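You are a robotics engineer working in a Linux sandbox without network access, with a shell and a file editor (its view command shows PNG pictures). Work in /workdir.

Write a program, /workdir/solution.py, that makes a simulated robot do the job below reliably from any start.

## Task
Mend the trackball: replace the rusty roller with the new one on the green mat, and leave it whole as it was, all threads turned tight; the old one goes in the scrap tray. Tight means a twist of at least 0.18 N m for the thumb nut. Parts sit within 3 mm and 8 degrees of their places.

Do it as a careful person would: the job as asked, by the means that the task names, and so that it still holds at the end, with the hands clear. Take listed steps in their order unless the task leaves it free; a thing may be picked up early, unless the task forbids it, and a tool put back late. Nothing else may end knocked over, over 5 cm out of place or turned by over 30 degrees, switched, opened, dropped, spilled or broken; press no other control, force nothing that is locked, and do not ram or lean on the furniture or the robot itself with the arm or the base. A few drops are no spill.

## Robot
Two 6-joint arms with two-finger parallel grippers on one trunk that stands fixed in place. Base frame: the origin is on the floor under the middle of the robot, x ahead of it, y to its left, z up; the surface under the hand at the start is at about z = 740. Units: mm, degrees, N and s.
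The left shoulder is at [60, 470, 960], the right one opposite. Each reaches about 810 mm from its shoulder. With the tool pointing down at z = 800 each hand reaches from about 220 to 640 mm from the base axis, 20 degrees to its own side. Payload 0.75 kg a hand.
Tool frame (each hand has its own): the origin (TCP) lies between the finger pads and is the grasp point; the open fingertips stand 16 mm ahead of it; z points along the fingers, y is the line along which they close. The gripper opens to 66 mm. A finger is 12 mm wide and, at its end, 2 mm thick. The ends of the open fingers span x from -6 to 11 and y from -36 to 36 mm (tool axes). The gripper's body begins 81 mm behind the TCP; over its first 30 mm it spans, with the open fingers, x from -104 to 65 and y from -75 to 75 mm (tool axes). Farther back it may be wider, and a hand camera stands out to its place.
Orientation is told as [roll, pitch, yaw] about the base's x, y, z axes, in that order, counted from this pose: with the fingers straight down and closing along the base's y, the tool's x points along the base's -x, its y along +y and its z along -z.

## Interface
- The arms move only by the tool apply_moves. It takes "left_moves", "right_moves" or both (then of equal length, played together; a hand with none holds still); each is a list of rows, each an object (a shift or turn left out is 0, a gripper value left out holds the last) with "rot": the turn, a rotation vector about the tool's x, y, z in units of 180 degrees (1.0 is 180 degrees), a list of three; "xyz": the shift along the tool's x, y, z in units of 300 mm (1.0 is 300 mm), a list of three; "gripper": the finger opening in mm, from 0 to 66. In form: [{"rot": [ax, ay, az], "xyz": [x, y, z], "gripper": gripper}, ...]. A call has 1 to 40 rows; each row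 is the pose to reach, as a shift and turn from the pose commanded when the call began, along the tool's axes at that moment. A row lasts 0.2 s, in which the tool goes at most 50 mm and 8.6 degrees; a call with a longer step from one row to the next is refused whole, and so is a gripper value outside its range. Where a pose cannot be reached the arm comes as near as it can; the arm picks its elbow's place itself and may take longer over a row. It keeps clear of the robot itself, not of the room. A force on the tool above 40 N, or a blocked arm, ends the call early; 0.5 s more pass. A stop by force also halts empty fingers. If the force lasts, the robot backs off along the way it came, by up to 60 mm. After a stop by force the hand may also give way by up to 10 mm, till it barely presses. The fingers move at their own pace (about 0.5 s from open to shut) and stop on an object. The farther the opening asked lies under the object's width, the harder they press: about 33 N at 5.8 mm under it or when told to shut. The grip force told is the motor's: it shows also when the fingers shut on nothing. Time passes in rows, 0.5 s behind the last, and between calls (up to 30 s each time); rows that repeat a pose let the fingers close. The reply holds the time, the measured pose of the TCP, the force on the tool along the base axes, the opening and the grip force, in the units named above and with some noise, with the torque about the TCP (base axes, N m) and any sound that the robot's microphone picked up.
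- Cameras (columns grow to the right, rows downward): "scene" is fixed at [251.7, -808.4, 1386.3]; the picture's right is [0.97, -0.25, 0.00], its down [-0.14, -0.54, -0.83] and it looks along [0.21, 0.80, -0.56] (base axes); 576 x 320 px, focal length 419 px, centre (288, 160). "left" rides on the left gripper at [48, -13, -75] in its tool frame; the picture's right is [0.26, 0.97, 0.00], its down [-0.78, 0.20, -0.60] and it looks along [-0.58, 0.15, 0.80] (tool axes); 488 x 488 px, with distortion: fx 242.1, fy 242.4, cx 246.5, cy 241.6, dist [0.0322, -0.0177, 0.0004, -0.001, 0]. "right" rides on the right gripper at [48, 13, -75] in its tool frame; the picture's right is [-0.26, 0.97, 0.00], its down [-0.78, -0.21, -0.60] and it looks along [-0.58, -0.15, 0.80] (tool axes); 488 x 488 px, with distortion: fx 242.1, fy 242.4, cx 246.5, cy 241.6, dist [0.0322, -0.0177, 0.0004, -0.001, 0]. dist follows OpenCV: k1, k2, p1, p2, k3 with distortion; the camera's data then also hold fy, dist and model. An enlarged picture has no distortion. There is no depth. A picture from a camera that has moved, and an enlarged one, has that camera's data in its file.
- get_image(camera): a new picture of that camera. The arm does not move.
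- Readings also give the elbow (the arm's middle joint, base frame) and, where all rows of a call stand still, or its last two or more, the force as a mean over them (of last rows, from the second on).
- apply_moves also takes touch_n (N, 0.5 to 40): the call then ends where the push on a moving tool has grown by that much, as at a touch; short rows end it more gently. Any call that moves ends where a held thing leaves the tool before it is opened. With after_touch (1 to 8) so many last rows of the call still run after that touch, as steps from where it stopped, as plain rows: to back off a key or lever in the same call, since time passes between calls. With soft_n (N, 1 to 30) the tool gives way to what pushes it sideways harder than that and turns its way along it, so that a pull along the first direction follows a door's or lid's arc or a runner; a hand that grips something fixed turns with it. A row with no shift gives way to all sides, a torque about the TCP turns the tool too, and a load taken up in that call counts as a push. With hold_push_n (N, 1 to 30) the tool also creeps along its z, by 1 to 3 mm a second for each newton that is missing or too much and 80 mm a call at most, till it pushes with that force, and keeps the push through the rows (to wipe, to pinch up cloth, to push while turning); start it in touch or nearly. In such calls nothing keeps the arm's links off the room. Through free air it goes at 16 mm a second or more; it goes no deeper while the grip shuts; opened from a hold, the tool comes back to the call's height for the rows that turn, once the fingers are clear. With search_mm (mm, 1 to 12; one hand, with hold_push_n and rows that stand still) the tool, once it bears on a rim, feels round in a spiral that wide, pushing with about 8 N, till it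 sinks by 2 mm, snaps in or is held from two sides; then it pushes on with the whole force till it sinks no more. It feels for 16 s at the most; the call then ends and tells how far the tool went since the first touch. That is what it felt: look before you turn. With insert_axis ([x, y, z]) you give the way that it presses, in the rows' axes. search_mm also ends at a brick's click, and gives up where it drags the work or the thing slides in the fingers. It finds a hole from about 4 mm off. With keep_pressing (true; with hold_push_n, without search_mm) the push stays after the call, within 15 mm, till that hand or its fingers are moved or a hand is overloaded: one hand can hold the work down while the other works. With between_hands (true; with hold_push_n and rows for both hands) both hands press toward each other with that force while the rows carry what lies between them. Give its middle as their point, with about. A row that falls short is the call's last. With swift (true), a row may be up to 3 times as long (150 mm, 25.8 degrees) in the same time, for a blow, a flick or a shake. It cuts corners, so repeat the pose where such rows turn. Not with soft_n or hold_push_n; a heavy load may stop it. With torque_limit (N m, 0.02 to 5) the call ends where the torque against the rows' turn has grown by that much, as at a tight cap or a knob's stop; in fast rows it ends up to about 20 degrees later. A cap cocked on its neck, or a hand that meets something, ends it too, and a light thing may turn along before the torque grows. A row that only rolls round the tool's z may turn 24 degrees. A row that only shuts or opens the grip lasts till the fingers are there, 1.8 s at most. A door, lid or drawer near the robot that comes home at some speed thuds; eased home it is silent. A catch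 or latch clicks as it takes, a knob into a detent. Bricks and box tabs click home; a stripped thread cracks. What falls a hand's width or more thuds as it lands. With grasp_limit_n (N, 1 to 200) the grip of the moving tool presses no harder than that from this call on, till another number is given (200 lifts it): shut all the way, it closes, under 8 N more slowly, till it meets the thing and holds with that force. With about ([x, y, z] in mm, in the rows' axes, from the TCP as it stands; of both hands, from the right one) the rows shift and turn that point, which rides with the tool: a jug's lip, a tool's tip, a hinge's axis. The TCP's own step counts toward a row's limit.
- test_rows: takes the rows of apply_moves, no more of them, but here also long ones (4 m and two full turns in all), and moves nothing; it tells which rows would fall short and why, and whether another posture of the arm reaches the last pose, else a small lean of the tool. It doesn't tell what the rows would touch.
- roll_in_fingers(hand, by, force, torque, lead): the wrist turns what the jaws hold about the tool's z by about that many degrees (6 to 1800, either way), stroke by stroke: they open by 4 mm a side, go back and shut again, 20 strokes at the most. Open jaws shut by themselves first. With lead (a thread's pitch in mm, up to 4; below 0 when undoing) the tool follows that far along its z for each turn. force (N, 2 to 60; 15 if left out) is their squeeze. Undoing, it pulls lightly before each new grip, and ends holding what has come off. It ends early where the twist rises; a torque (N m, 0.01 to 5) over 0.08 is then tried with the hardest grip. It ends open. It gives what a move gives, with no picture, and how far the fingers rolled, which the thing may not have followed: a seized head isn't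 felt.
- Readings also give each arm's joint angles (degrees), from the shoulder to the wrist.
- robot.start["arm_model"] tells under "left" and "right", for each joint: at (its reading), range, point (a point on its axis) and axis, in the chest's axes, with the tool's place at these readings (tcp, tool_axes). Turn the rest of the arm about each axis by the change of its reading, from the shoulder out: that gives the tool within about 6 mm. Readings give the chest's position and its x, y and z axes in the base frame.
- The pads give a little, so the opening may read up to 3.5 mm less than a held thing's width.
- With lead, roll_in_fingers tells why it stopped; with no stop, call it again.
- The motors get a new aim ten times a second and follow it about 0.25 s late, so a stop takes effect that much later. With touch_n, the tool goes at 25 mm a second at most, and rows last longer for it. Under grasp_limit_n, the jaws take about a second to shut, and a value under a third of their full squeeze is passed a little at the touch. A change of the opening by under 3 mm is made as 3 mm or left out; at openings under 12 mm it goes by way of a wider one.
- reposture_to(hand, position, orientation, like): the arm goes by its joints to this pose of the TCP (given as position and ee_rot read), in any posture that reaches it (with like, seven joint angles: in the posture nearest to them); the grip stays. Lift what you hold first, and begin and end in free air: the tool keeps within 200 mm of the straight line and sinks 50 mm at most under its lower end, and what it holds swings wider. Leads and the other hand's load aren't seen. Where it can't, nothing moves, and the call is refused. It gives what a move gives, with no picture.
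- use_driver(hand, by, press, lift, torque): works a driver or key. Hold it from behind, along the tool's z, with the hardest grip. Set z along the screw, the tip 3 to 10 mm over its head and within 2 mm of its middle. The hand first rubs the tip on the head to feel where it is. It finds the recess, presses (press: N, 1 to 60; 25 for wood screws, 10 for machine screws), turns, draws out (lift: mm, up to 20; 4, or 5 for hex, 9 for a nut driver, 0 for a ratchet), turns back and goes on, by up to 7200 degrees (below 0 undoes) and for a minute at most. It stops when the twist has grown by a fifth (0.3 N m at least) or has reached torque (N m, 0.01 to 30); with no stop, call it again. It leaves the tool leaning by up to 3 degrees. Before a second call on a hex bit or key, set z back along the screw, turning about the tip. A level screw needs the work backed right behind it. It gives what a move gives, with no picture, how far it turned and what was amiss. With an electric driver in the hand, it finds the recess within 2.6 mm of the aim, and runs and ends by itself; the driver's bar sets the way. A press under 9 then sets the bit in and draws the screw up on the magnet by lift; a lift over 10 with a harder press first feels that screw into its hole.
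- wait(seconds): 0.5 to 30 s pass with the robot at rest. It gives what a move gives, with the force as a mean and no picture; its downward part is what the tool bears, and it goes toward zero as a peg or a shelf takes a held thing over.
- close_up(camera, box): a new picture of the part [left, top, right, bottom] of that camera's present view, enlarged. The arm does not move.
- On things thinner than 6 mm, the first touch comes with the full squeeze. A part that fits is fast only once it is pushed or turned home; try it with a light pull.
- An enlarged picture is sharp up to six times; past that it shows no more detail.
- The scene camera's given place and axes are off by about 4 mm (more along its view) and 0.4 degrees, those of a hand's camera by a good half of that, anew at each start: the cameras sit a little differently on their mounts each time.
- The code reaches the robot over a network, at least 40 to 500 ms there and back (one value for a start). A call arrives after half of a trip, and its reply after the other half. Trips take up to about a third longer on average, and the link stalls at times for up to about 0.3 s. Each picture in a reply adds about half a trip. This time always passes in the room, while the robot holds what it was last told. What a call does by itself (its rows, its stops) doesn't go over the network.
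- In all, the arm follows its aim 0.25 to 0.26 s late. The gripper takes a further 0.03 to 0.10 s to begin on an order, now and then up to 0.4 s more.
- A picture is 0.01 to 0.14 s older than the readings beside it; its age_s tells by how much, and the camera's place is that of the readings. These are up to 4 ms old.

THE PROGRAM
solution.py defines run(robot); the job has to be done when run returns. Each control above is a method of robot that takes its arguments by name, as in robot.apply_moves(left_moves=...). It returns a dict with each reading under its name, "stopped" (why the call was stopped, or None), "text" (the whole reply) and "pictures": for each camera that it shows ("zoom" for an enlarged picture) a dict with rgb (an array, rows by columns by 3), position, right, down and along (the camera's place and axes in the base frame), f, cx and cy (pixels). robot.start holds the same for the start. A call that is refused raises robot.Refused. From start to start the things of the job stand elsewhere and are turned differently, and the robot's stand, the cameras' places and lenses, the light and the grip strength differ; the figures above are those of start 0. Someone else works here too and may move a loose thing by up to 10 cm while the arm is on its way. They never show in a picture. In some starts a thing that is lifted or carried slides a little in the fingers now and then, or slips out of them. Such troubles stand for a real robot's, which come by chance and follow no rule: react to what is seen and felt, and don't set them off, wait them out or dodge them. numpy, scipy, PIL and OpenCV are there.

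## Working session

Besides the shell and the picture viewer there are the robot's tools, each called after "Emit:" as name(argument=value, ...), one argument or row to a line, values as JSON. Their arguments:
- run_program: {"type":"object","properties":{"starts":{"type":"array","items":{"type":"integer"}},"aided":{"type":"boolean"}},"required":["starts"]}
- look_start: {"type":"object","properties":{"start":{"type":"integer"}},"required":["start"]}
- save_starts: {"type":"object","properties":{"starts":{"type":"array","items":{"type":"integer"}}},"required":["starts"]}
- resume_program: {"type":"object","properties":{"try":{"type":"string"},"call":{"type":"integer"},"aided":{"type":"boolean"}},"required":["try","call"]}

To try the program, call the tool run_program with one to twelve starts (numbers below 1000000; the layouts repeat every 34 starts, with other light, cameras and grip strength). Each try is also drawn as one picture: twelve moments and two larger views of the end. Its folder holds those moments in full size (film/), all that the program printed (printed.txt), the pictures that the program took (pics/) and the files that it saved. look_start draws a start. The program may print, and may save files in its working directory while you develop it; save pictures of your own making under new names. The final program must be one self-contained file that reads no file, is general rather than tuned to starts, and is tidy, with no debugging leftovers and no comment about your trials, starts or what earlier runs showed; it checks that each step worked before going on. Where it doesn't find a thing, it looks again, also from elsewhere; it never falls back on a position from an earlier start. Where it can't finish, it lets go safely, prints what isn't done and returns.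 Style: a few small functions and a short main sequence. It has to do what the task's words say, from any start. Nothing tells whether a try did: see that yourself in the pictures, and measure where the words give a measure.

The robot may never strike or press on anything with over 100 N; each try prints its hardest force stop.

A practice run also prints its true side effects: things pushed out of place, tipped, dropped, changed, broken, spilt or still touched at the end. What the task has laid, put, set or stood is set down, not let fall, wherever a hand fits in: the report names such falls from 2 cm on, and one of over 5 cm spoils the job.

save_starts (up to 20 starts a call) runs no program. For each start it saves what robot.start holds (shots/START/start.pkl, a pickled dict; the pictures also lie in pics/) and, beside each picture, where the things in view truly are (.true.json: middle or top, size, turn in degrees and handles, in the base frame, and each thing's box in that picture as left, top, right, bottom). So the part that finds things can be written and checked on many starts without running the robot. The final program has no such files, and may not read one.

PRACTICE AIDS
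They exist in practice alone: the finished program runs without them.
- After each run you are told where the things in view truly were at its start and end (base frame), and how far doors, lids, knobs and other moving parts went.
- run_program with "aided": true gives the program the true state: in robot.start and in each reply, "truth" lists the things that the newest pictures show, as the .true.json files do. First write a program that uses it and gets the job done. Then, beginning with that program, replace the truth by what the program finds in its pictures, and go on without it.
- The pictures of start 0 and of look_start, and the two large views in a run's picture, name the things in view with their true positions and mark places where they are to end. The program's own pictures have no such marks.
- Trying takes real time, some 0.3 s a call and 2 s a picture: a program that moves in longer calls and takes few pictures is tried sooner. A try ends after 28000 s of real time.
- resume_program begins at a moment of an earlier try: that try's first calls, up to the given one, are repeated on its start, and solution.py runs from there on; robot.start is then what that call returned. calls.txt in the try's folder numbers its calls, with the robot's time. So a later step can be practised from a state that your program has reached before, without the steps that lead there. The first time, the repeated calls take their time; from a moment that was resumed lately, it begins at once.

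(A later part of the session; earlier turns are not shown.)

View /workdir/view/a.png

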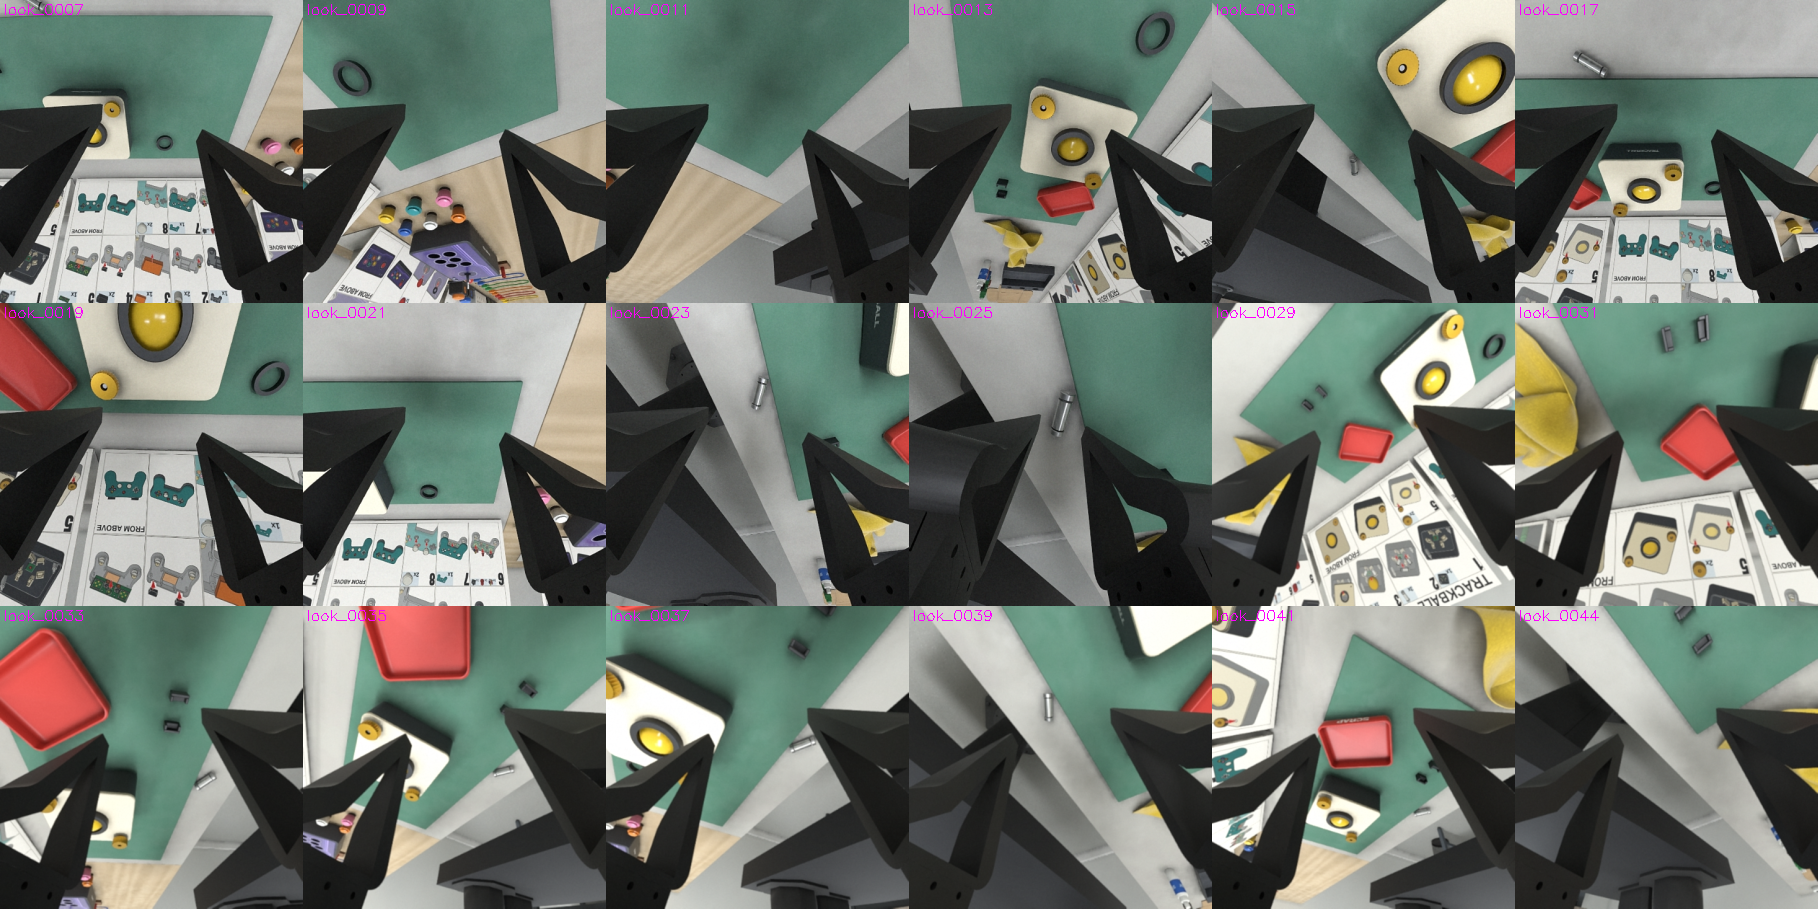

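```bash
cd /workdir && ls && ls src dev && cat src/10_geom.py src/20_shapes.py src/30_picture.py
```

```text
dev
pics
runs
shots
solution.py
src
start0
view
dev:
ba.py
base0.py
blob.py
build.sh
devtools.py
e1.py
e2.py
e3.py
e4.py
e5.py
e6.py
e7.py
e8.py
embed.sh
exp_base.py
kin.py
lib.py
mont.py
plot.py
show.py
t1.py
t10.py
t11.py
t12.py
t13.py
t14.py
t15.py
t16.py
t17.py
t18.py
t2.py
t3.py
t4.py
t5.py
t6.py
t7.py
t8.py
t9.py
vis0.py
vt.py

src:
10_geom.py
20_shapes.py
30_picture.py
40_arm.py
50_find.py
"""Mend the trackball: open it, swap the rusty roller for the new one and close it again.

Lengths are in mm and angles in degrees. Poses are 4 x 4 matrices in the mat frame, whose origin
is the middle of the mat's top, with x away from the robot and z up. Each arm calibrates itself
from the outlines of the mat and of its own fingers in the pictures of its hand camera.
"""
from collections import namedtuple
from contextlib import suppress

import cv2
import numpy as np
from numpy.linalg import inv, norm
from scipy.ndimage import gaussian_filter1d
from scipy.spatial.transform import Rotation


class Trouble(Exception):
    """A step did not work."""


# ---------------------------------------------------------------- poses

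DOWN = np.diag([-1.0, 1.0, -1.0])
UP = np.array([0.0, 0.0, 1.0])


def rot(vector):
    return cv2.Rodrigues(np.radians(np.asarray(vector, float)))[0]


def rotvec(matrix):
    return Rotation.from_matrix(matrix).as_rotvec(degrees=True)


def pose(place=(0, 0, 0), axes=np.eye(3)):
    matrix = np.eye(4)
    matrix[:3, :3], matrix[:3, 3] = axes, place
    return matrix


def flat(x, y, z=0.0, yaw=0.0):
    return pose((x, y, z), rot(UP * yaw))


def downward(place, yaw):
    """The pose of a hand that points down."""
    return pose(place, rot(UP * yaw) @ DOWN)


def apply(frame, points):
    return np.asarray(points, float) @ frame[:3, :3].T + frame[:3, 3]


def nudge(frame, step):
    """Shift a pose by step[:3] and turn it about its own origin by step[3:]."""
    return pose(frame[:3, 3] + step[:3], rot(step[3:]) @ frame[:3, :3])


def gap(goal, frame):
    """The step that nudges frame onto goal."""
    return np.r_[goal[:3, 3] - frame[:3, 3], rotvec(goal[:3, :3] @ frame[:3, :3].T)]


def lifted(frame, height):
    return pose(UP * height) @ frame


def heading(vector):
    return np.degrees(np.arctan2(vector[1], vector[0]))


def wrap(angle, period=360):
    return (angle + period / 2) % period - period / 2


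def twists(axes, pivots, point):
    """Steps of a pose at point for one degree about each axis, as columns."""
    return np.vstack([np.radians(np.cross(axes, point - pivots)).T, np.transpose(axes)])


def free_twists(frame, point):
    """Steps of a pose at point for a shift along and a turn about each axis of frame."""
    shifts = np.vstack([frame[:3, :3], np.zeros((3, 3))])
    return np.hstack([shifts, twists(frame[:3, :3].T, frame[:3, 3], point)])


# ---------------------------------------------------------------- colours and shapes

def green(c):
    return (c[..., 1] > 1.2 * c[..., 0] + 4) & (c[..., 1] > 45) & (c[..., 1] > 0.9 * c[..., 2])


def pale(c):
    return (c.min(-1) > 0.62 * c.max(-1)) & (c[..., 0] > 85) & ~green(c)


def dark(c):
    return c.max(-1) < 110


def black(c):
    return c.max(-1) < 70


def gold(c):
    return (c[..., 2] < 0.6 * c[..., 0]) & (c[..., 1] > 0.55 * c[..., 0]) & (c[..., 0] > 70)


def anything(c):
    return c[..., 0] >= 0


# A convex solid, with tests for the colours just inside and outside its outline.
Solid = namedtuple("Solid", "corners spacing inside outside")


def lathe(profile, x=0.0, y=0.0, count=72):
    """Corners of an upright round solid with the given (radius, height) profile."""
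    angle = (np.arange(count) + 0.5) * 2 * np.pi / count
    return np.vstack([np.c_[x + r * np.cos(angle), y + r * np.sin(angle), np.full(count, z)] for r, z in profile])


def slab(half_x, half_y, profile):
    """Corners of a box whose upright edges are rounded with the given profile."""
    corners = lathe(profile)
    corners[:, :2] += np.sign(corners[:, :2]) * ([half_x, half_y] - corners[:, 0].max())
    return corners


def placed(frame, solids):
    return [solid._replace(corners=apply(frame, solid.corners)) for solid in solids]


TABLE_HEIGHT = 740.0
MAT_HALF, MAT_THICKNESS = np.array([135.0, 290.0]), 6.5
TIP = 16.3
FINGER_END = np.array([(-1.88, 32.94, TIP), (8.18, 32.94, TIP), (8.18, 35.04, TIP),
                       (-13.6, 36.06, -17.4), (15.12, 48.73, -17.4)])
FINGERS = [Solid(FINGER_END * (-1, side, -1), 1, black, lambda c: c.max(-1) > 80) for side in (1, -1)]
MAT = [Solid(slab(*MAT_HALF, [(0.1, -MAT_THICKNESS), (0.1, 0)]), 6, green, pale)]
COVER = [Solid(slab(65, 65, [(12, -2.1), (12, -0.8), (11.2, 0)]), 3, pale, lambda c: green(c) | dark(c)),
         Solid(lathe([(28.6, 0), (28.6, 8.2)]), 2, dark, pale)]


# ---------------------------------------------------------------- pictures

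Fit = namedtuple("Fit", "pose information pull hits")


def outline(solid, eye):
    """Points along a convex solid's outline as seen from an eye above it, and their tangents."""
    shadow = (solid.corners[:, :2] - eye[:2]) / np.maximum(eye[2] - solid.corners[:, 2:], 1)
    ring = solid.corners[cv2.convexHull(shadow.astype(np.float32), returnPoints=False)[:, 0]]
    sides = np.roll(ring, -1, 0) - ring
    starts = np.r_[0, np.cumsum(norm(sides, axis=1))]
    along = np.arange(0, starts[-1], solid.spacing)
    side = np.searchsorted(starts, along, "right") - 1
    tangents = sides[side] / norm(sides[side], axis=1, keepdims=True)
    return ring[side] + tangents * (along - starts[side])[:, None], tangents


class Picture:
    """A camera's picture. told is the camera's pose as read, camera the best estimate of it."""

    def __init__(self, data):
        self.rgb = data["rgb"].astype(np.float32)
        self.focal = np.array([data["f"], data.get("fy", data["f"])])
        self.centre = np.array([data["cx"], data["cy"]]) - 0.5
        self.dist = np.array(data.get("dist", np.zeros(5)), float)
        axes = Rotation.from_matrix(np.array([data["right"], data["down"], data["along"]]).T)
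        self.told = self.camera = pose(data["position"], axes.as_matrix())

    def pixels(self, points, camera=None):
        local = apply(inv(self.camera if camera is None else camera), points)
        x, y = (np.clip(local[..., i] / np.maximum(local[..., 2], 1), -1.25, 1.25) for i in (0, 1))
        k1, k2, p1, p2, k3 = self.dist
        r = x * x + y * y
        swell = 1 + r * (k1 + r * (k2 + r * k3))
        bent = [x * swell + 2 * p1 * x * y + p2 * (r + 2 * x * x), y * swell + p1 * (r + 2 * y * y) + 2 * p2 * x * y]
        return np.stack(bent, -1) * self.focal + self.centre

    def shows(self, pixels, margin=4):
        return ((pixels > margin) & (pixels < np.array(self.rgb.shape[1::-1]) - 1 - margin)).all(-1)

    def colours(self, pixels):
        pixels = pixels.astype(np.float32)
        return cv2.remap(self.rgb, pixels[..., 0], pixels[..., 1], cv2.INTER_LINEAR)

    def edges(self, solid, camera, reach):
        """Outline points with a fitting edge within reach pixels, those edges and their normals."""
        points, tangents = outline(solid, camera[:3, 3])
        pixels = self.pixels(points, camera)
        along = self.pixels(points + 0.1 * tangents, camera) - pixels
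        along /= norm(along, axis=1, keepdims=True) + 1e-12
        normals = np.c_[-along[:, 1], along[:, 0]]
        offsets = np.arange(-reach - 3, reach + 3.1, 0.5)
        line = pixels[:, None] + normals[:, None] * offsets[:, None]
        colours = sum(self.colours(line + along[:, None] * k) for k in (-1, 0, 1)) / 3
        rise = norm(gaussian_filter1d((colours / 255) ** 2.2, 1.5, axis=1, order=1), axis=2)
        before, here, after = rise[:, 5:-7], rise[:, 6:-6], rise[:, 7:-5]
        fitting = solid.inside(colours[:, :-12]) & solid.outside(colours[:, 12:]) & self.shows(line[:, 6:-6])
        fitting &= (here >= before) & (here > after) & (here > 0.002)
        best = np.arange(len(points)), np.argmax(here * fitting, 1)
        fine = 0.25 * (before - after)[best] / np.minimum((before - 2 * here + after)[best], -1e-9)
        found = pixels + normals * (offsets[best[1] + 6] + fine)[:, None]
        keep = fitting[best]
        return points[keep], found[keep], normals[keep]

    def fit(self, solids, camera_at, spread, reaches):
        """Find the step, of prior covariance spread, for which camera_at(step) sees the solids' edges."""
        step, prior = np.zeros(6), inv(spread)
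        for reach in reaches:
            parts = [self.edges(solid, camera_at(step), reach) for solid in solids]
            points, found, normals = (np.concatenate(part) for part in zip(*parts))
            scale = reach / 6
            for _ in range(3):
                miss, *moved = (((self.pixels(points, camera_at(step + d)) - found) * normals).sum(1)
                                for d in np.vstack([np.zeros(6), 1e-3 * np.eye(6)]))
                slopes = (np.array(moved) - miss) / 1e-3
                weighted = slopes / (scale ** 2 + miss ** 2) / 3
                information, pull = weighted @ slopes.T, -weighted @ miss
                change = np.linalg.solve(information + prior, pull - prior @ step)
                step = step + change
        close = np.split(np.abs(miss) < 1, np.cumsum([len(part[0]) for part in parts])[:-1])
        return Fit(step, information, pull - information @ change, np.array([c.sum() for c in close]))

    def fit_camera(self, solids, guess, spread, reaches):
        fit = self.fit(solids, lambda step: nudge(guess, step), spread, reaches)
        return fit._replace(pose=nudge(guess, fit.pose))

    def fit_thing(self, solids, guess, slack, reaches=(8, 4, 2)):
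        """The pose of a thing, which may differ from guess by about slack in each of its six ways."""
        level = pose(axes=guess[:3, :3])
        fit = self.fit(placed(level, solids), lambda step: level @ inv(nudge(guess, step)) @ self.camera,
                       np.diag(np.square(slack)) + 1e-6 * np.eye(6), reaches)
        return fit._replace(pose=nudge(guess, fit.pose))
```

```bash
cd /workdir && cat src/40_arm.py src/50_find.py dev/build.sh dev/devtools.py dev/e8.py
```

```text
# ---------------------------------------------------------------- arms

JOINTS = [0, 1, 3, 4, 5, 6]
SHOULDER, ELBOW, WRIST, ROLL = 1, 2, 4, 5
WRIST_REACH, WRIST_LENGTH = 595, 199.7
TIPS = pose((0, 0, TIP))
CAMERA_PLACE = {"left": (47.55, -12.56), "right": (47.55, 12.56)}


class Model:
    """An arm's geometry, and its errors as learnt from pictures.

    The errors are, six each: joint offsets, joint sag, joint gains, camera mount and robot base.
    """

    SPREAD = np.r_[[3] * 6, [0.7] * 6, [0.2] * 6, [3] * 3, [0.3] * 3, 20, 20, 5, 0.2, 0.2, 3]
    SCATTER = np.diag(np.square([0.2] * 3 + [0.04] * 3))

    def __init__(self, start, side, base):
        data, chest = start["arm_model"][side], np.array(start["chest position"])
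        self.home, self.limits = np.array(data["at"])[JOINTS], np.array(data["range"])[JOINTS]
        self.pivots, axes = np.array(data["point"])[JOINTS] + chest, np.array(data["axis"])[JOINTS]
        self.axes = axes / norm(axes, axis=1, keepdims=True)
        self.tool = pose(data["tcp"] + chest, rot(rotvec(np.transpose(data["tool_axes"]))))
        told = Picture(start["pictures"][side]).told
        self.mount = inv(self.tool) @ told
        self.mount[:2, 3] = CAMERA_PLACE[side]
        self.told_shift = self.tool @ self.mount @ inv(told)
        self.base, self.errors, self.trim = base, np.zeros(30), np.zeros(6)
        self.covariance = np.diag(self.SPREAD ** 2)
        self.sightings = []

    def chain(self, joints):
        """The TCP, joint axes and pivots of the faultless arm, in the robot's base frame."""
        frame, axes, pivots = np.eye(4), [], []
        for axis, pivot, angle in zip(self.axes, self.pivots, joints - self.home):
            axes.append(frame[:3, :3] @ axis)
            pivots.append(apply(frame, pivot))
            turn = rot(axis * angle)
            frame = frame @ pose(pivot - turn @ pivot, turn)
        return frame @ self.tool, np.array(axes), np.array(pivots)

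    def features(self, joints):
        """How much each joint truly turns for a unit of its offset, its sag and its gain."""
        tcp, axes, pivots = self.chain(joints)
        levers = np.cross(axes, tcp[:3, 3] - pivots)[:, 2] / 500
        return np.hstack([np.eye(6), np.diag(levers), np.diag(np.sin(np.radians(joints - self.home)))])

    def true_base(self):
        return nudge(np.eye(4), self.errors[24:]) @ self.base

    def true_mount(self):
        return nudge(self.mount, self.errors[18:24])

    def true_chain(self, joints):
        """The TCP, joint axes and pivots where they truly are, in the mat frame."""
        tcp, axes, pivots = self.chain(joints + self.features(joints) @ self.errors[:18])
        base = self.true_base()
        return nudge(base @ tcp, self.trim), axes @ base[:3, :3].T, apply(base, pivots)

    def camera(self, joints):
        """The camera's pose and its slopes by the errors; without joints, on a hand that points down."""
        slopes = np.zeros((6, 30))
        tcp, axes, pivots = (pose(axes=DOWN), None, None) if joints is None else self.true_chain(joints)
        camera = tcp @ self.true_mount()
        slopes[:, 18:24] = np.kron(np.eye(2), tcp[:3, :3])
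        if joints is not None:
            slopes[:, :18] = twists(axes, pivots, camera[:3, 3]) @ self.features(joints)
            slopes[:, 24:] = free_twists(pose(self.errors[24:27]), camera[:3, 3])
        return camera, slopes

    def sight(self, picture, solids, joints):
        """Fit the camera to solids of known place, within what the model allows."""
        guess, slopes = self.camera(joints)
        spread = slopes @ self.covariance @ slopes.T + 4 * self.SCATTER
        doubt = np.sqrt(np.diag(spread)) @ [1, 1, 1, 3, 3, 3]
        return picture.fit_camera(solids, guess, spread, [r for r in (50, 35, 24, 16, 10) if r < doubt] + [6, 3, 2])

    def learn(self, joints, fit):
        """Refit the errors to all sightings; what is left of the newest one becomes the trim."""
        soften = inv(np.eye(6) + fit.information @ self.SCATTER)
        self.sightings.append((joints, fit.pose, soften @ fit.information, soften @ fit.pull))
        self.trim = np.zeros(6)
        for _ in range(6):
            system, wanted = np.diag(self.SPREAD ** -2), -self.errors / self.SPREAD ** 2
            for seen_at, seen, information, pull in self.sightings:
                camera, slopes = self.camera(seen_at)
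                left_over = information @ gap(seen, camera) + pull
                system += slopes.T @ information @ slopes
                wanted += slopes.T @ left_over
            self.covariance = inv(system)
            change = self.covariance @ wanted
            self.errors = self.errors + change
            if norm(change) < 0.3:
                break
        if joints is not None:
            trim = self.SCATTER @ (left_over - information @ slopes @ change)
            self.trim = free_twists(pose(camera[:3, 3]), self.true_chain(joints)[0][:3, 3]) @ trim


def solve(chain, goal, joints):
    """Joint angles near the given ones at which chain puts the TCP at goal, or None."""
    for _ in range(40):
        tcp, axes, pivots = chain(joints)
        change = np.linalg.lstsq(twists(axes, pivots, tcp[:3, 3]), gap(goal, tcp), rcond=None)[0]
        largest = np.abs(change).max()
        joints = joints + change * min(1, 15 / (largest + 1e-9))
        if largest < 0.01:
            return joints
    return None


class Arm:
    """One arm, moved in the mat frame by where its fingertips truly are."""

    def __init__(self, robot, side, base):
        self.robot, self.side, self.sign = robot, side, 1 if side == "left" else -1
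        self.model = Model(robot.start, side, base)
        self.read(robot.start)
        self.order = None

    def read(self, reply):
        self.width = reply[self.side + "_width"]
        axes = Rotation.from_euler("xyz", reply[self.side + "_ee_rot"], degrees=True).as_matrix() @ DOWN
        self.twist = -axes[:, 2] @ reply[self.side + "_moment"]
        rough = np.array(reply[self.side + "_joint angles"])[JOINTS]
        tcp, *frame = self.model.chain(rough)
        weights = np.array([0.5] * 3 + [1] * 3)
        system = np.vstack([twists(*frame, tcp[:3, 3]) * weights[:, None], np.eye(6)])
        miss = gap(pose(reply[self.side + "_position"], axes), tcp) * weights
        self.joints = rough + np.linalg.lstsq(system, np.r_[miss, np.zeros(6)], rcond=None)[0]

    @property
    def hand(self):
        """The tool frame, moved forward to the fingertips."""
        return self.model.true_chain(self.joints)[0] @ TIPS

    @property
    def shoulder(self):
        return self.model.true_chain(self.joints)[2][SHOULDER]

    def stretch(self, hands):
        return norm(hands[..., :3, 3] - hands[..., :3, 2] * (WRIST_LENGTH + TIP) - self.shoulder, axis=-1)

    def within_reach(self, hand):
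        """That hand pose, leant towards the shoulder as far as it takes to reach it."""
        out = hand[:3, 3] - self.shoulder
        leant = np.array([nudge(hand, np.r_[0, 0, 0, np.cross(out, UP) / norm(out[:2]) * a]) for a in range(50)])
        fits = self.stretch(leant) <= WRIST_REACH + 2
        if not fits.any():
            raise Trouble("a place is out of reach")
        return leant[fits.argmax()]

    def look(self, learn=False):
        """Take a picture; with learn, improve the model from the mat's edges in it."""
        picture = Picture(self.robot.get_image(camera=self.side)["pictures"][self.side])
        model = self.model
        self.joints = solve(model.chain, model.told_shift @ picture.told @ inv(model.mount), self.joints)
        if learn:
            fit = model.sight(picture, MAT, self.joints)
            if fit.hits.sum() > 15:
                model.learn(self.joints, fit)
        picture.camera = model.camera(self.joints)[0]
        return picture

    def slack(self, joints, sense):
        """How far the order must lead the joints to lower (1), hold (0) or raise (-1) the shoulder."""
        pivots = self.model.chain(joints)[2]
        lever = norm((pivots[WRIST] - pivots[SHOULDER])[:2]) / 510
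        return np.eye(6)[SHOULDER] * lever * (1.15 * sense - 1.55)

    def held_order(self):
        """The joint angles that the motors aim at. After a stop, an absolute move makes them known again."""
        if self.order is None:
            self.order = self.joints + self.slack(self.joints, 0)
            tcp = self.model.chain(self.order)[0]
            angles = Rotation.from_matrix(tcp[:3, :3] @ DOWN).as_euler("xyz", degrees=True)
            with suppress(self.robot.Refused):
                self.read(self.robot.reposture_to(hand=self.side, position=tcp[:3, 3].tolist(),
                                                  orientation=angles.tolist(), like=np.insert(self.order, 2, 0).tolist()))
        return self.order

    def play(self, rows, order, **options):
        reply = self.robot.apply_moves(**{self.side + "_moves": rows}, **options)
        self.read(reply)
        self.order = None if reply["stopped"] else order
        if reply["stopped"]:
            raise Trouble(f"the {self.side} arm was stopped: {reply['stopped']}")

    def send(self, orders, opening=None):
        """Play joint orders, in as many rows as the steps between them need."""
        path = [self.held_order()]
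        for order in orders:
            step = gap(self.model.chain(order)[0], self.model.chain(path[-1])[0])
            path += list(np.linspace(path[-1], order, int(max(norm(step[:3]) / 45, norm(step[3:]) / 8)) + 2)[1:])
        for first in range(0, len(path) - 1, 40):
            origin, *tcps = (self.model.chain(order)[0] for order in path[first:first + 41])
            rows = [{"xyz": (step[:3, 3] / 300).tolist(), "rot": (rotvec(step[:3, :3]) / 180).tolist()}
                    for step in inv(origin) @ tcps]
            if opening is not None:
                rows[0]["gripper"] = float(opening)
            self.play(rows, path[first + len(rows)])

    def roll(self, *steps):
        """Play steps (turn, opening): roll the hand anticlockwise as seen from above, then set the fingers."""
        rows, angle = [], 0.0
        for turn, opening in steps:
            if turn:
                angles = np.linspace(angle, angle + turn, int(abs(turn) / 23) + 2)[1:]
                rows += [{"rot": [0, 0, -a / 180]} for a in [*angles, angles[-1]]]
            angle += turn
            if opening is not None:
                rows.append({"rot": [0, 0, -angle / 180], "gripper": float(opening)})
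        self.play(rows, self.held_order() + np.eye(6)[ROLL] * angle)

    def grip(self, opening):
        self.roll((0, opening))

    def move(self, hand, pace=25, opening=None):
        """Take the fingertips straight to a pose, pace mm a row."""
        start, goal = self.hand, self.within_reach(hand)
        swing = Rotation.align_vectors([goal[:3, 2]], [start[:3, 2]])[0].as_rotvec(degrees=True)
        step = np.r_[goal[:3, 3] - start[:3, 3], swing]
        path, orders, sense = [self.joints], [], 0
        for share in np.linspace(0, 1, int(max(norm(step[:3]) / pace, norm(swing) / 4)) + 2)[1:]:
            path.append(solve(self.model.true_chain, nudge(start, step * share) @ inv(TIPS), path[-1]))
        path = np.array(path)
        last = wrap(path[-1, ROLL] - heading((inv(nudge(start, step)) @ goal)[:, 0]))
        path[:, ROLL] = np.linspace(self.joints[ROLL], np.clip(last, -168, 168), len(path))
        for joints, ahead in zip(path, path[1:]):
            sense = np.clip(sense + (ahead - joints)[SHOULDER] / 0.1, -1, 1)
            orders.append(ahead + self.slack(ahead, sense))
        self.send(orders + [orders[-1], ahead + self.slack(ahead, 0.3 * sense)], opening)

    def settle(self, hand, sideways=0.7, upright=1.2, tries=14):
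        """Coax the sticking joints, a few mm a call, until the fingertips are at a pose; tell whether they are."""
        weights, costs = np.array([3, 3, 0.8, 1.2, 1.2, 2]), np.diag([3, 2, 1, 1, 1, 0.5])
        lead = 0
        for left in range(tries, -1, -1):
            order, miss = self.held_order(), gap(hand, self.hand)
            there = norm(miss[:2]) < sideways and abs(miss[2]) < upright and np.abs(miss[3:]).max() < 0.6 + sideways
            if there or not left:
                return there
            miss[2] = np.clip(miss[2], -4, 4)
            slopes = twists(*self.model.true_chain(self.joints)[1:], self.hand[:3, 3])
            change = np.linalg.lstsq(np.vstack([slopes * weights[:, None], costs]),
                                     np.r_[miss * weights, np.zeros(6)], rcond=None)[0]
            if abs(change[SHOULDER]) < upright / 14:
                lead = 0
            else:
                lead = change[SHOULDER] + (0.7 * lead if lead * change[SHOULDER] > 0 else 0)
            order = self.joints + np.clip(order - self.joints, -1.2, 1.2) + 0.8 * change
            order[SHOULDER] = self.joints[SHOULDER] + lead
            self.send([order + self.slack(order, np.sign(lead))] * 2 + [order + self.slack(order, 0)])


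# ---------------------------------------------------------------- finding things

def grid(low, high, cell, height=0.0):
    """Points of a level raster, rows along x and columns along y."""
    x, y = np.meshgrid(np.arange(low[0], high[0], cell), np.arange(low[1], high[1], cell), indexing="ij")
    return np.stack([x, y, np.full(x.shape, height)], -1)


def find_mat(pictures):
    """The mat's rough pose in the base frame: the rectangle that holds the most green."""
    cell = 5
    points = grid((100, -600), (800, 700), cell, TABLE_HEIGHT + MAT_THICKNESS)
    votes = np.zeros(points.shape[:2], np.float32)
    for name, data in pictures.items():
        picture = Picture(data)
        colours = picture.colours(picture.pixels(points))
        votes += (green(colours) - 0.7 * pale(colours)) * (1 if name == "scene" else 0.3)
    window, best = grid((-330, -330), (331, 331), cell), (0, None)
    for yaw in range(-30, 31, 2):
        inside = (np.abs(window @ rot(UP * yaw))[..., :2] < MAT_HALF).all(-1).astype(np.float32)
        score = cv2.filter2D(votes, -1, inside / inside.sum(), borderType=cv2.BORDER_CONSTANT)
        if score.max() > best[0]:
            best = score.max(), flat(*points.reshape(-1, 3)[score.argmax()], yaw)
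    return best[1] if best[0] > 0.15 else None


#!/bin/bash
# build.sh [extra files...] -> solution.py ; also dev/lib.py
cd /workdir; cat src/[0-9]*.py > dev/lib.py; cat dev/lib.py "$@" > solution.py; python3 -c "import ast;ast.parse(open('solution.py').read())"


import pickle, os, sys, copy, time as _time, traceback
np.set_printoptions(precision=1, suppress=True, linewidth=200)
class Spy:
    def __init__(s, robot):
        s.r=robot; s.start=robot.start; s.Refused=robot.Refused; s.log=[]; s.n=0; s.arms={}; s.snaps={}; s.memo={}
    def snap(s):
        s.snaps[s.n]=({k:({**a.model.__dict__,'sightings':list(a.model.sightings)},{x:y for x,y in a.__dict__.items() if x not in('robot','model','reply')}) for k,a in s.arms.items()},copy.deepcopy(s.memo))
    def __getattr__(s, name):
        def call(**kw):
            s.snap()
            r=getattr(s.r,name)(**kw); s.n+=1; s.log.append((name,kw,r)); return r
        return call
    def dump(s):
        s.snap(); pickle.dump((s.start,[(n,k,{**r,'pictures':0}) for n,k,r in s.log]),open('log.pkl','wb')); pickle.dump(s.snaps,open('snaps.pkl','wb'))
    def truth(s,*words):
        for name,kw,r in s.log[::-1]:
            if r.get('truth'):
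                t=r['truth']; t=t if isinstance(t,list) else [e for v in t.values() if isinstance(v,list) for e in v]
                return [(e['name'],e['centre'],e['yaw'],e['tilt']) for e in t if 'tilt' in e and any(w in e['name'] for w in words)]
    def resume(s,run,call):
        snaps=pickle.load(open(f'/workdir/runs/{run}/snaps.pkl','rb')); arms,s.memo=snaps[call]; s.n=call
        s.snaps={k:v for k,v in snaps.items() if k<call}
        for side,(m,d) in arms.items():
            a=Arm.__new__(Arm); a.__dict__.update(d); a.robot=s; a.model=Model.__new__(Model); a.model.__dict__.update(m); s.arms[side]=a
            if side+'_position' in s.start: a.read(s.start)
        return s.arms.get('left'),s.arms.get('right')
_arm_init=Arm.__init__
def _spy_init(a,robot,side,*r): _arm_init(a,robot,side,*r); robot.arms[side]=a
Arm.__init__=_spy_init
_arm_look=Arm.look
SHOTS=[]
def _spy_look(a,*r,**k):
    p=_arm_look(a,*r,**k); SHOTS.append((a.robot.n,a.side,a.robot.log[-1][2]['pictures'],p.camera,a.hand,a.width,a.joints.copy(),a.robot.truth(''))); cv2.imwrite(f'look_{a.robot.n:04d}.png',p.rgb[...,::-1].astype(np.uint8)); return p
Arm.look=_spy_look
_arm_read=Arm.read
def _spy_read(a,r): a.reply=r; _arm_read(a,r)
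Arm.read=_spy_read
NOTES=open('notes.txt','w',buffering=1)
def note(*a): print(*a,file=NOTES)
def ps(T): return np.r_[T[:3,3],rotvec(T[:3,:3])]
def state(a,tag=''):
    r=a.reply; T=a.hand
    note(tag,'#',a.robot.n,'tip',T[:3,3],'rot',Rotation.from_matrix(T[:3,:3]@DOWN).as_euler('zyx',degrees=True)[::-1],'w',a.width,'g',r[a.side+'_grasp_force'],'F',r[a.side+'_wrist_force'],'tw %.2f'%a.twist,r['stopped'] or '',[l for l in r['text'].split('\n') if not l.startswith(('left','right','chest','time','stopped'))] or '')
def run(robot):
    spy=Spy(robot)
    try: experiment(spy)
    except Exception as e: traceback.print_exc(file=NOTES); print('EXC',repr(e)[:100])
    spy.dump(); pickle.dump(SHOTS,open('shots.pkl','wb'))
def experiment(robot):
    base=inv(find_mat(robot.start['pictures']))
    L=Arm(robot,'left',base); R=Arm(robot,'right',base)
    def park(a): a.move(downward(apply(base,(330,a.sign*400,1000)),0))
    for a in (R,L):
        a.model.learn(None,a.model.sight(Picture(robot.start['pictures'][a.side]),FINGERS,None)); a.look(True)
    park(R)
    for a in (L,R):
        sh=a.shoulder; out=[]; s=a.sign
        for x,y,z,yaw in [(-60,110,200,-15),(-20,200,110,50),(-40,180,90,110),(0,60,130,-90),(-60,40,110,-140),(-130,40,130,-15),(90,0,130,-15),(-130,200,130,-15)]:
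            y=max(y,s*sh[1]-np.sqrt(610**2-(x-sh[0])**2))
            a.move(downward((x,s*y,z),s*yaw)); t=a.hand; pic=a.look(True); out.append('%.1f'%(norm(gap(a.hand,t)[:3])))
        T={n:(np.array(c),y) for sh in SHOTS for n,c,y,_ in sh[-1] or []}
        if 'roller' in T:
            p=T['roller'][0]-np.r_[T['green mat'][0][:2],746.5]
            if norm((p-a.shoulder)[:2])<680:
                a.move(downward(p+(0,0,110),T['roller'][1])); a.look()
                if np.abs(p[:2]-(30,0)).max()>130: a.move(downward(p+(0,0,35),T['roller'][1]),opening=30); a.look(); a.move(lifted(a.hand,100),opening=66)
        park(a); note(*out)
```

```bash
cd /workdir && cat dev/vt.py dev/show.py dev/mont.py; ls runs 2>/dev/null | head -100; ls -d */
```

```text
import sys,pickle,glob; sys.path.insert(0,'/workdir/dev')
from lib import *
from mont import grid as tile, save
np.set_printoptions(precision=2,suppress=True,linewidth=200)
def shots(*runs):
    out={}
    for r in runs:
        f=glob.glob(f'/workdir/runs/{r}*/shots.pkl')[0]
        for n,side,pics,cam,tcp,w,*more in pickle.load(open(f,'rb')):
            p=Picture(pics[side]); p.camera=cam; p.tcp=tcp; p.width=w; p.side=side; p.n=n; p.more=more; out[n]=p
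    return out
def crop(p,solids,centre=None,half=50,size=400,dots=(),reach=2):
    if centre is None: centre=solids[0].corners.mean(0)
    c=p.pixels(np.array(centre,float)) if len(centre)==3 else np.array(centre,float); k=size/2/half
    M=np.array([[k,0,size/2-k*c[0]],[0,k,size/2-k*c[1]]]); im=cv2.warpAffine(p.rgb,M,(size,size),flags=cv2.INTER_CUBIC).clip(0,255).astype(np.uint8)
    def dot(us,col):
        for u in us: cv2.circle(im,tuple((16*((u-c)*k+size/2)).astype(int).tolist()),16,col,-1,cv2.LINE_AA,4)
    for s in solids:
        dot(p.pixels(outline(s,p.camera[:3,3])[0]),(255,0,255))
        if reach: dot(p.edges(s,p.camera,reach)[1],(0,255,255))
    if len(dots): dot(p.pixels(np.array(dots,float)),(255,0,0))
    cv2.putText(im,str(getattr(p,'n','')),(3,14),0,.5,(255,0,255),1)
    return im
def ps(T): return np.r_[T[:3,3],rotvec(T[:3,:3])]
from scipy.optimize import least_squares
def polydist(p,s,cam,found):
    P,T=outline(s._replace(spacing=min(s.spacing,.5)),cam[:3,3]); u=p.pixels(P,cam); t=p.pixels(P+.05*T,cam)-u; t/=norm(t,axis=1,keepdims=True)+1e-12
    from scipy.spatial import cKDTree
    i=cKDTree(u).query(found)[1]; d=found-u[i]; return d[:,0]*-t[i,1]+d[:,1]*t[i,0]
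def shape_fit(pics,make,x0,reaches=(6,3,2),camfree=True,prior=None):
    """make(x)->solids"""
    x=np.array(x0,float); x0=x.copy()
    for r in reaches:
        if camfree and r<=3:
            for p in pics:
                if not hasattr(p,'cam0'): p.cam0=p.camera
                p.camera=p.fit_camera(make(x)+MAT,p.cam0,np.diag(np.square([.3]*3+[.06]*3)),[2]).pose
        E=[[p.edges(s,p.camera,r)[1] for s in make(x)] for p in pics]
        def res(x,split=False):
            ss=make(x); R=[np.concatenate([polydist(p,s,p.camera,e[k]) if len(e[k]) else np.zeros(0) for p,e in zip(pics,E)]) for k,s in enumerate(ss)]
            return R if split else np.r_[np.concatenate(R),(x-x0)*.02]
        x=least_squares(res,x,loss='cauchy',f_scale=r/6,jac=lambda x:np.array([(res(x+d)-res(x))/.02 for d in .02*np.eye(len(x))]).T,max_nfev=6).x
    print('x',x,'\n  n,med|r|',[(len(r),round(float(np.median(np.abs(r))),2)) for r in res(x,True)])
    return x
import sys,cv2,glob,numpy as np,os
sys.path.insert(0,'/workdir/dev')
from mont import grid
# usage: show.py out cols scale files...
out,cols,sc=sys.argv[1],int(sys.argv[2]),float(sys.argv[3])
ims=[]
for f in sys.argv[4:]:
    i=cv2.imread(f); i=cv2.resize(i,None,fx=sc,fy=sc,interpolation=cv2.INTER_CUBIC if sc>1 else cv2.INTER_AREA)
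    cv2.putText(i,os.path.basename(f)[:-4],(3,14),0,0.5,(255,0,255),1); ims.append(i)
cv2.imwrite('/workdir/view/'+out,grid(ims,cols))
import pickle,cv2,numpy as np,sys
def load(s): return pickle.load(open(f'/workdir/shots/{s}/start.pkl','rb'))
def grid(ims,n):
    h=max(i.shape[0] for i in ims); w=max(i.shape[1] for i in ims)
    rows=(len(ims)+n-1)//n
    out=np.zeros((rows*h,n*w,3),np.uint8)
    for k,i in enumerate(ims):
        out[k//n*h:k//n*h+i.shape[0],k%n*w:k%n*w+i.shape[1]]=i
    return out
def save(name,rgb): cv2.imwrite('/workdir/view/'+name,np.ascontiguousarray(rgb[...,::-1]))
if __name__=='__main__':
    save('m0.png',grid([load(s)['pictures']['scene']['rgb'] for s in range(12)],3))
    save('s0.png',cv2.resize(load(0)['pictures']['scene']['rgb'],None,fx=3,fy=3,interpolation=cv2.INTER_CUBIC))
    for s in range(34):
        d=load(s); p=d['pictures']['scene']
        print(s,p['position'],p['along'],p['f'],d['left_position'],d['right_position'],d['chest position'],d['pictures']['left']['f'],d['arm_model']['left']['point'][0])
003_start1
004_start4
005_start6
006_start11
006_start13
006_start6
007_start9
008_start9
009_start9
010_start9
011_start9
012_start9
013_start9
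014_start9
015_start9
016_start0
016_start1
016_start10
016_start13
016_start23
016_start26
016_start29
016_start3
016_start30
016_start4
017_start3
018_start0
018_start1
018_start23
018_start26
018_start29
018_start30
dev/
pics/
runs/
shots/
src/
start0/
view/
```

View /workdir/start0/pics/000_scene.png

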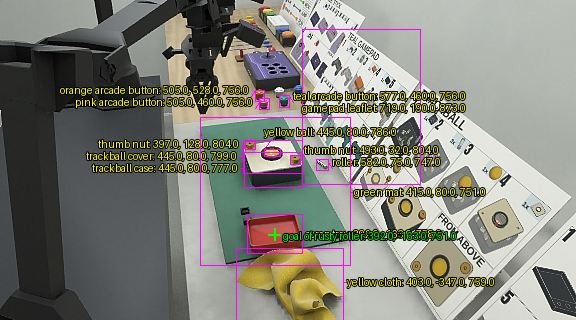

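```bash
cd /workdir && ls runs/018_start0 runs/011_start9 runs/009_start9 runs/010_start9 | head -150; cat shots/0/*scene*.true.json 2>/dev/null | head -150; ls shots/0 shots
```

```text
runs/009_start9:
calls.txt
film
film.png
log.pkl
look_0104.png
look_0107.png
look_0110.png
look_0112.png
look_0114.png
look_0117.png
look_0124.png
look_0126.png
pics
printed.txt
shots.pkl
snaps.pkl
solution.py

runs/010_start9:
calls.txt
film
film.png
log.pkl
look_0196.png
look_0214.png
look_0217.png
look_0224.png
look_0230.png
look_0232.png
look_0252.png
look_0264.png
look_0266.png
look_0269.png
look_0271.png
look_0273.png
pics
printed.txt
shots.pkl
snaps.pkl
solution.py

runs/011_start9:
calls.txt
film
film.png
log.pkl
look_0280.png
look_0282.png
look_0284.png
look_0286.png
look_0292.png
look_0295.png
look_0297.png
look_0299.png
look_0301.png
look_0303.png
look_0306.png
look_0309.png
look_0313.png
look_0317.png
look_0320.png
look_0322.png
look_0325.png
look_0328.png
look_0331.png
look_0334.png
pics
printed.txt
shots.pkl
snaps.pkl
solution.py
zoom_0304_in.png
zoom_0307_in.png
zoom_0310_in.png
zoom_0311_stud.png
zoom_0314_in.png
zoom_0315_stud.png
zoom_0318_in.png
zoom_0323_in.png
zoom_0326_out.png
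zoom_0329_out.png
zoom_0332_out.png
zoom_0335_out.png

runs/018_start0:
calls.txt
film
film.png
log.pkl
look_0001.png
look_0002.png
look_0007.png
look_0009.png
look_0011.png
look_0013.png
look_0015.png
look_0017.png
look_0019.png
look_0021.png
look_0023.png
look_0025.png
look_0029.png
look_0031.png
look_0033.png
look_0035.png
look_0037.png
look_0039.png
look_0041.png
look_0043.png
notes.txt
pics
printed.txt
shots.pkl
snaps.pkl
solution.py
shots:
0
1
10
11
12
13
14
15
16
17
18
19
2
20
21
22
23
24
25
26
27
28
29
3
30
31
32
33
4
5
6
7
8
9

shots/0:
pics
start.pkl
```

```bash
cd /workdir && ls -t view | head -80; ls runs/003_start1 runs/003_start1/pics | head -40; ls shots/0/pics; cat shots/0/pics/*scene.true.json | head -c 3000
```

```text
a.png
m1.png
b.png
s0.png
m0.png
runs/003_start1:
pics

runs/003_start1/pics:
000_left.json
000_left.png
000_right.json
000_right.png
000_scene.json
000_scene.png
000_left.json
000_left.png
000_left.true.json
000_right.json
000_right.png
000_right.true.json
000_scene.json
000_scene.png
000_scene.true.json
{"time_s": 0.0, "things": [{"name": "roller", "centre": [582.0, 75.0, 747.0], "size": [38.0, 13.0, 13.0], "yaw": 110.0, "tilt": 61, "foot_top_z": [738.0, 755.0], "box": [316, 159, 328, 170]}, {"name": "yellow ball", "centre": [445.0, 80.0, 786.0], "size": [51.0, 51.0, 51.0], "yaw": -90.0, "tilt": 0, "foot_top_z": [760.0, 811.0], "box": [264, 149, 280, 156]}, {"name": "trackball cover", "centre": [445.0, 80.0, 799.0], "size": [130.0, 130.0, 13.0], "yaw": -90.0, "tilt": 0, "foot_top_z": [793.0, 806.0], "box": [243, 140, 302, 173]}, {"name": "thumb nut", "centre": [397.0, 128.0, 804.0], "size": [26.0, 26.0, 14.0], "yaw": -90.0, "tilt": 0, "foot_top_z": [797.0, 811.0], "box": [245, 141, 255, 149]}, {"name": "thumb nut", "centre": [493.0, 32.0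, 804.0], "size": [26.0, 26.0, 14.0], "yaw": -90.0, "tilt": 0, "foot_top_z": [797.0, 811.0], "box": [290, 155, 300, 164]}, {"name": "scrap tray", "top": [392.0, -163.0, 751.0], "size": [104.0, 79.0], "yaw": 175.0}, {"name": "trackball case", "centre": [445.0, 80.0, 777.0], "size": [130.0, 130.0, 61.0], "yaw": -90.0, "tilt": 0, "foot_top_z": [747.0, 808.0], "box": [244, 152, 302, 187]}, {"name": "scrap tray", "centre": [392.0, -163.0, 758.0], "size": [110.0, 85.0, 22.0], "yaw": 175.0, "tilt": 0, "foot_top_z": [747.0, 769.0], "box": [247, 214, 302, 253]}, {"name": "green mat", "centre": [415.0, 80.0, 751.0], "size": [580.0, 270.0, 22.0], "yaw": -90.0, "tilt": 0, "foot_top_z": [740.0, 762.0], "box": [200, 117, 350, 265]}, {"name": "pink arcade button", "centre": [505.0, 460.0, 756.0], "size": [34.0, 34.0, 33.0], "yaw": 90.0, "tilt": 0, "foot_top_z": [740.0, 773.0], "box": [259, 98, 269, 109]}, {"name": "yellow cloth", "centre": [403.0, -347.0, 759.0], "corners": [[294.0, -259.0, 742.0], [434.0, -467.0, 756.0], [481.0, -343.0, 742.0], [383.0, -229.0, 775.0]], "top_z": 798.0, "own_corners": [[445.0, -449.0, 741.0], [428.0, -341.0, 741.0], [294.0, -259.0, 742.0], [481.0, -343.0, 742.0]], "lies_open": 0.25, "box": [236, 248, 343, 320]}, {"name": "gamepad leaflet", "centre": [719.0, 190.0, 873.0], "size": [420.0, 193.0, 265.0], "yaw": -90.0, "tilt": 0, "foot_top_z": [740.0, 1005.0], "box": [302, 29, 420, 184]}, {"name": "teal arcade button", "centre": [577.0, 460.0, 756.0], "size": [34.0, 34.0, 33.0], "yaw": 90.0, "tilt": 0, "foot_top_z": [740.0, 773.0], "box": [279, 95, 289, 107]}, {"name": "orange arcade button", "centre": [505.0, 528.0, 756.0], "size": [34.0, 34.0, 33.0], "yaw": 90.0, "tilt": 0, "foot_top_z": [740.0, 773.0], "box": [255, 90, 264, 101]}]}
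```

```bash
cd /workdir && python3 dev/show.py a.png 4 0.8 runs/011_start9/look_02{80,84,92,97}.png runs/011_start9/look_03{01,03,06,09,13,17,20,22}.png
```

```text
(no output)
```

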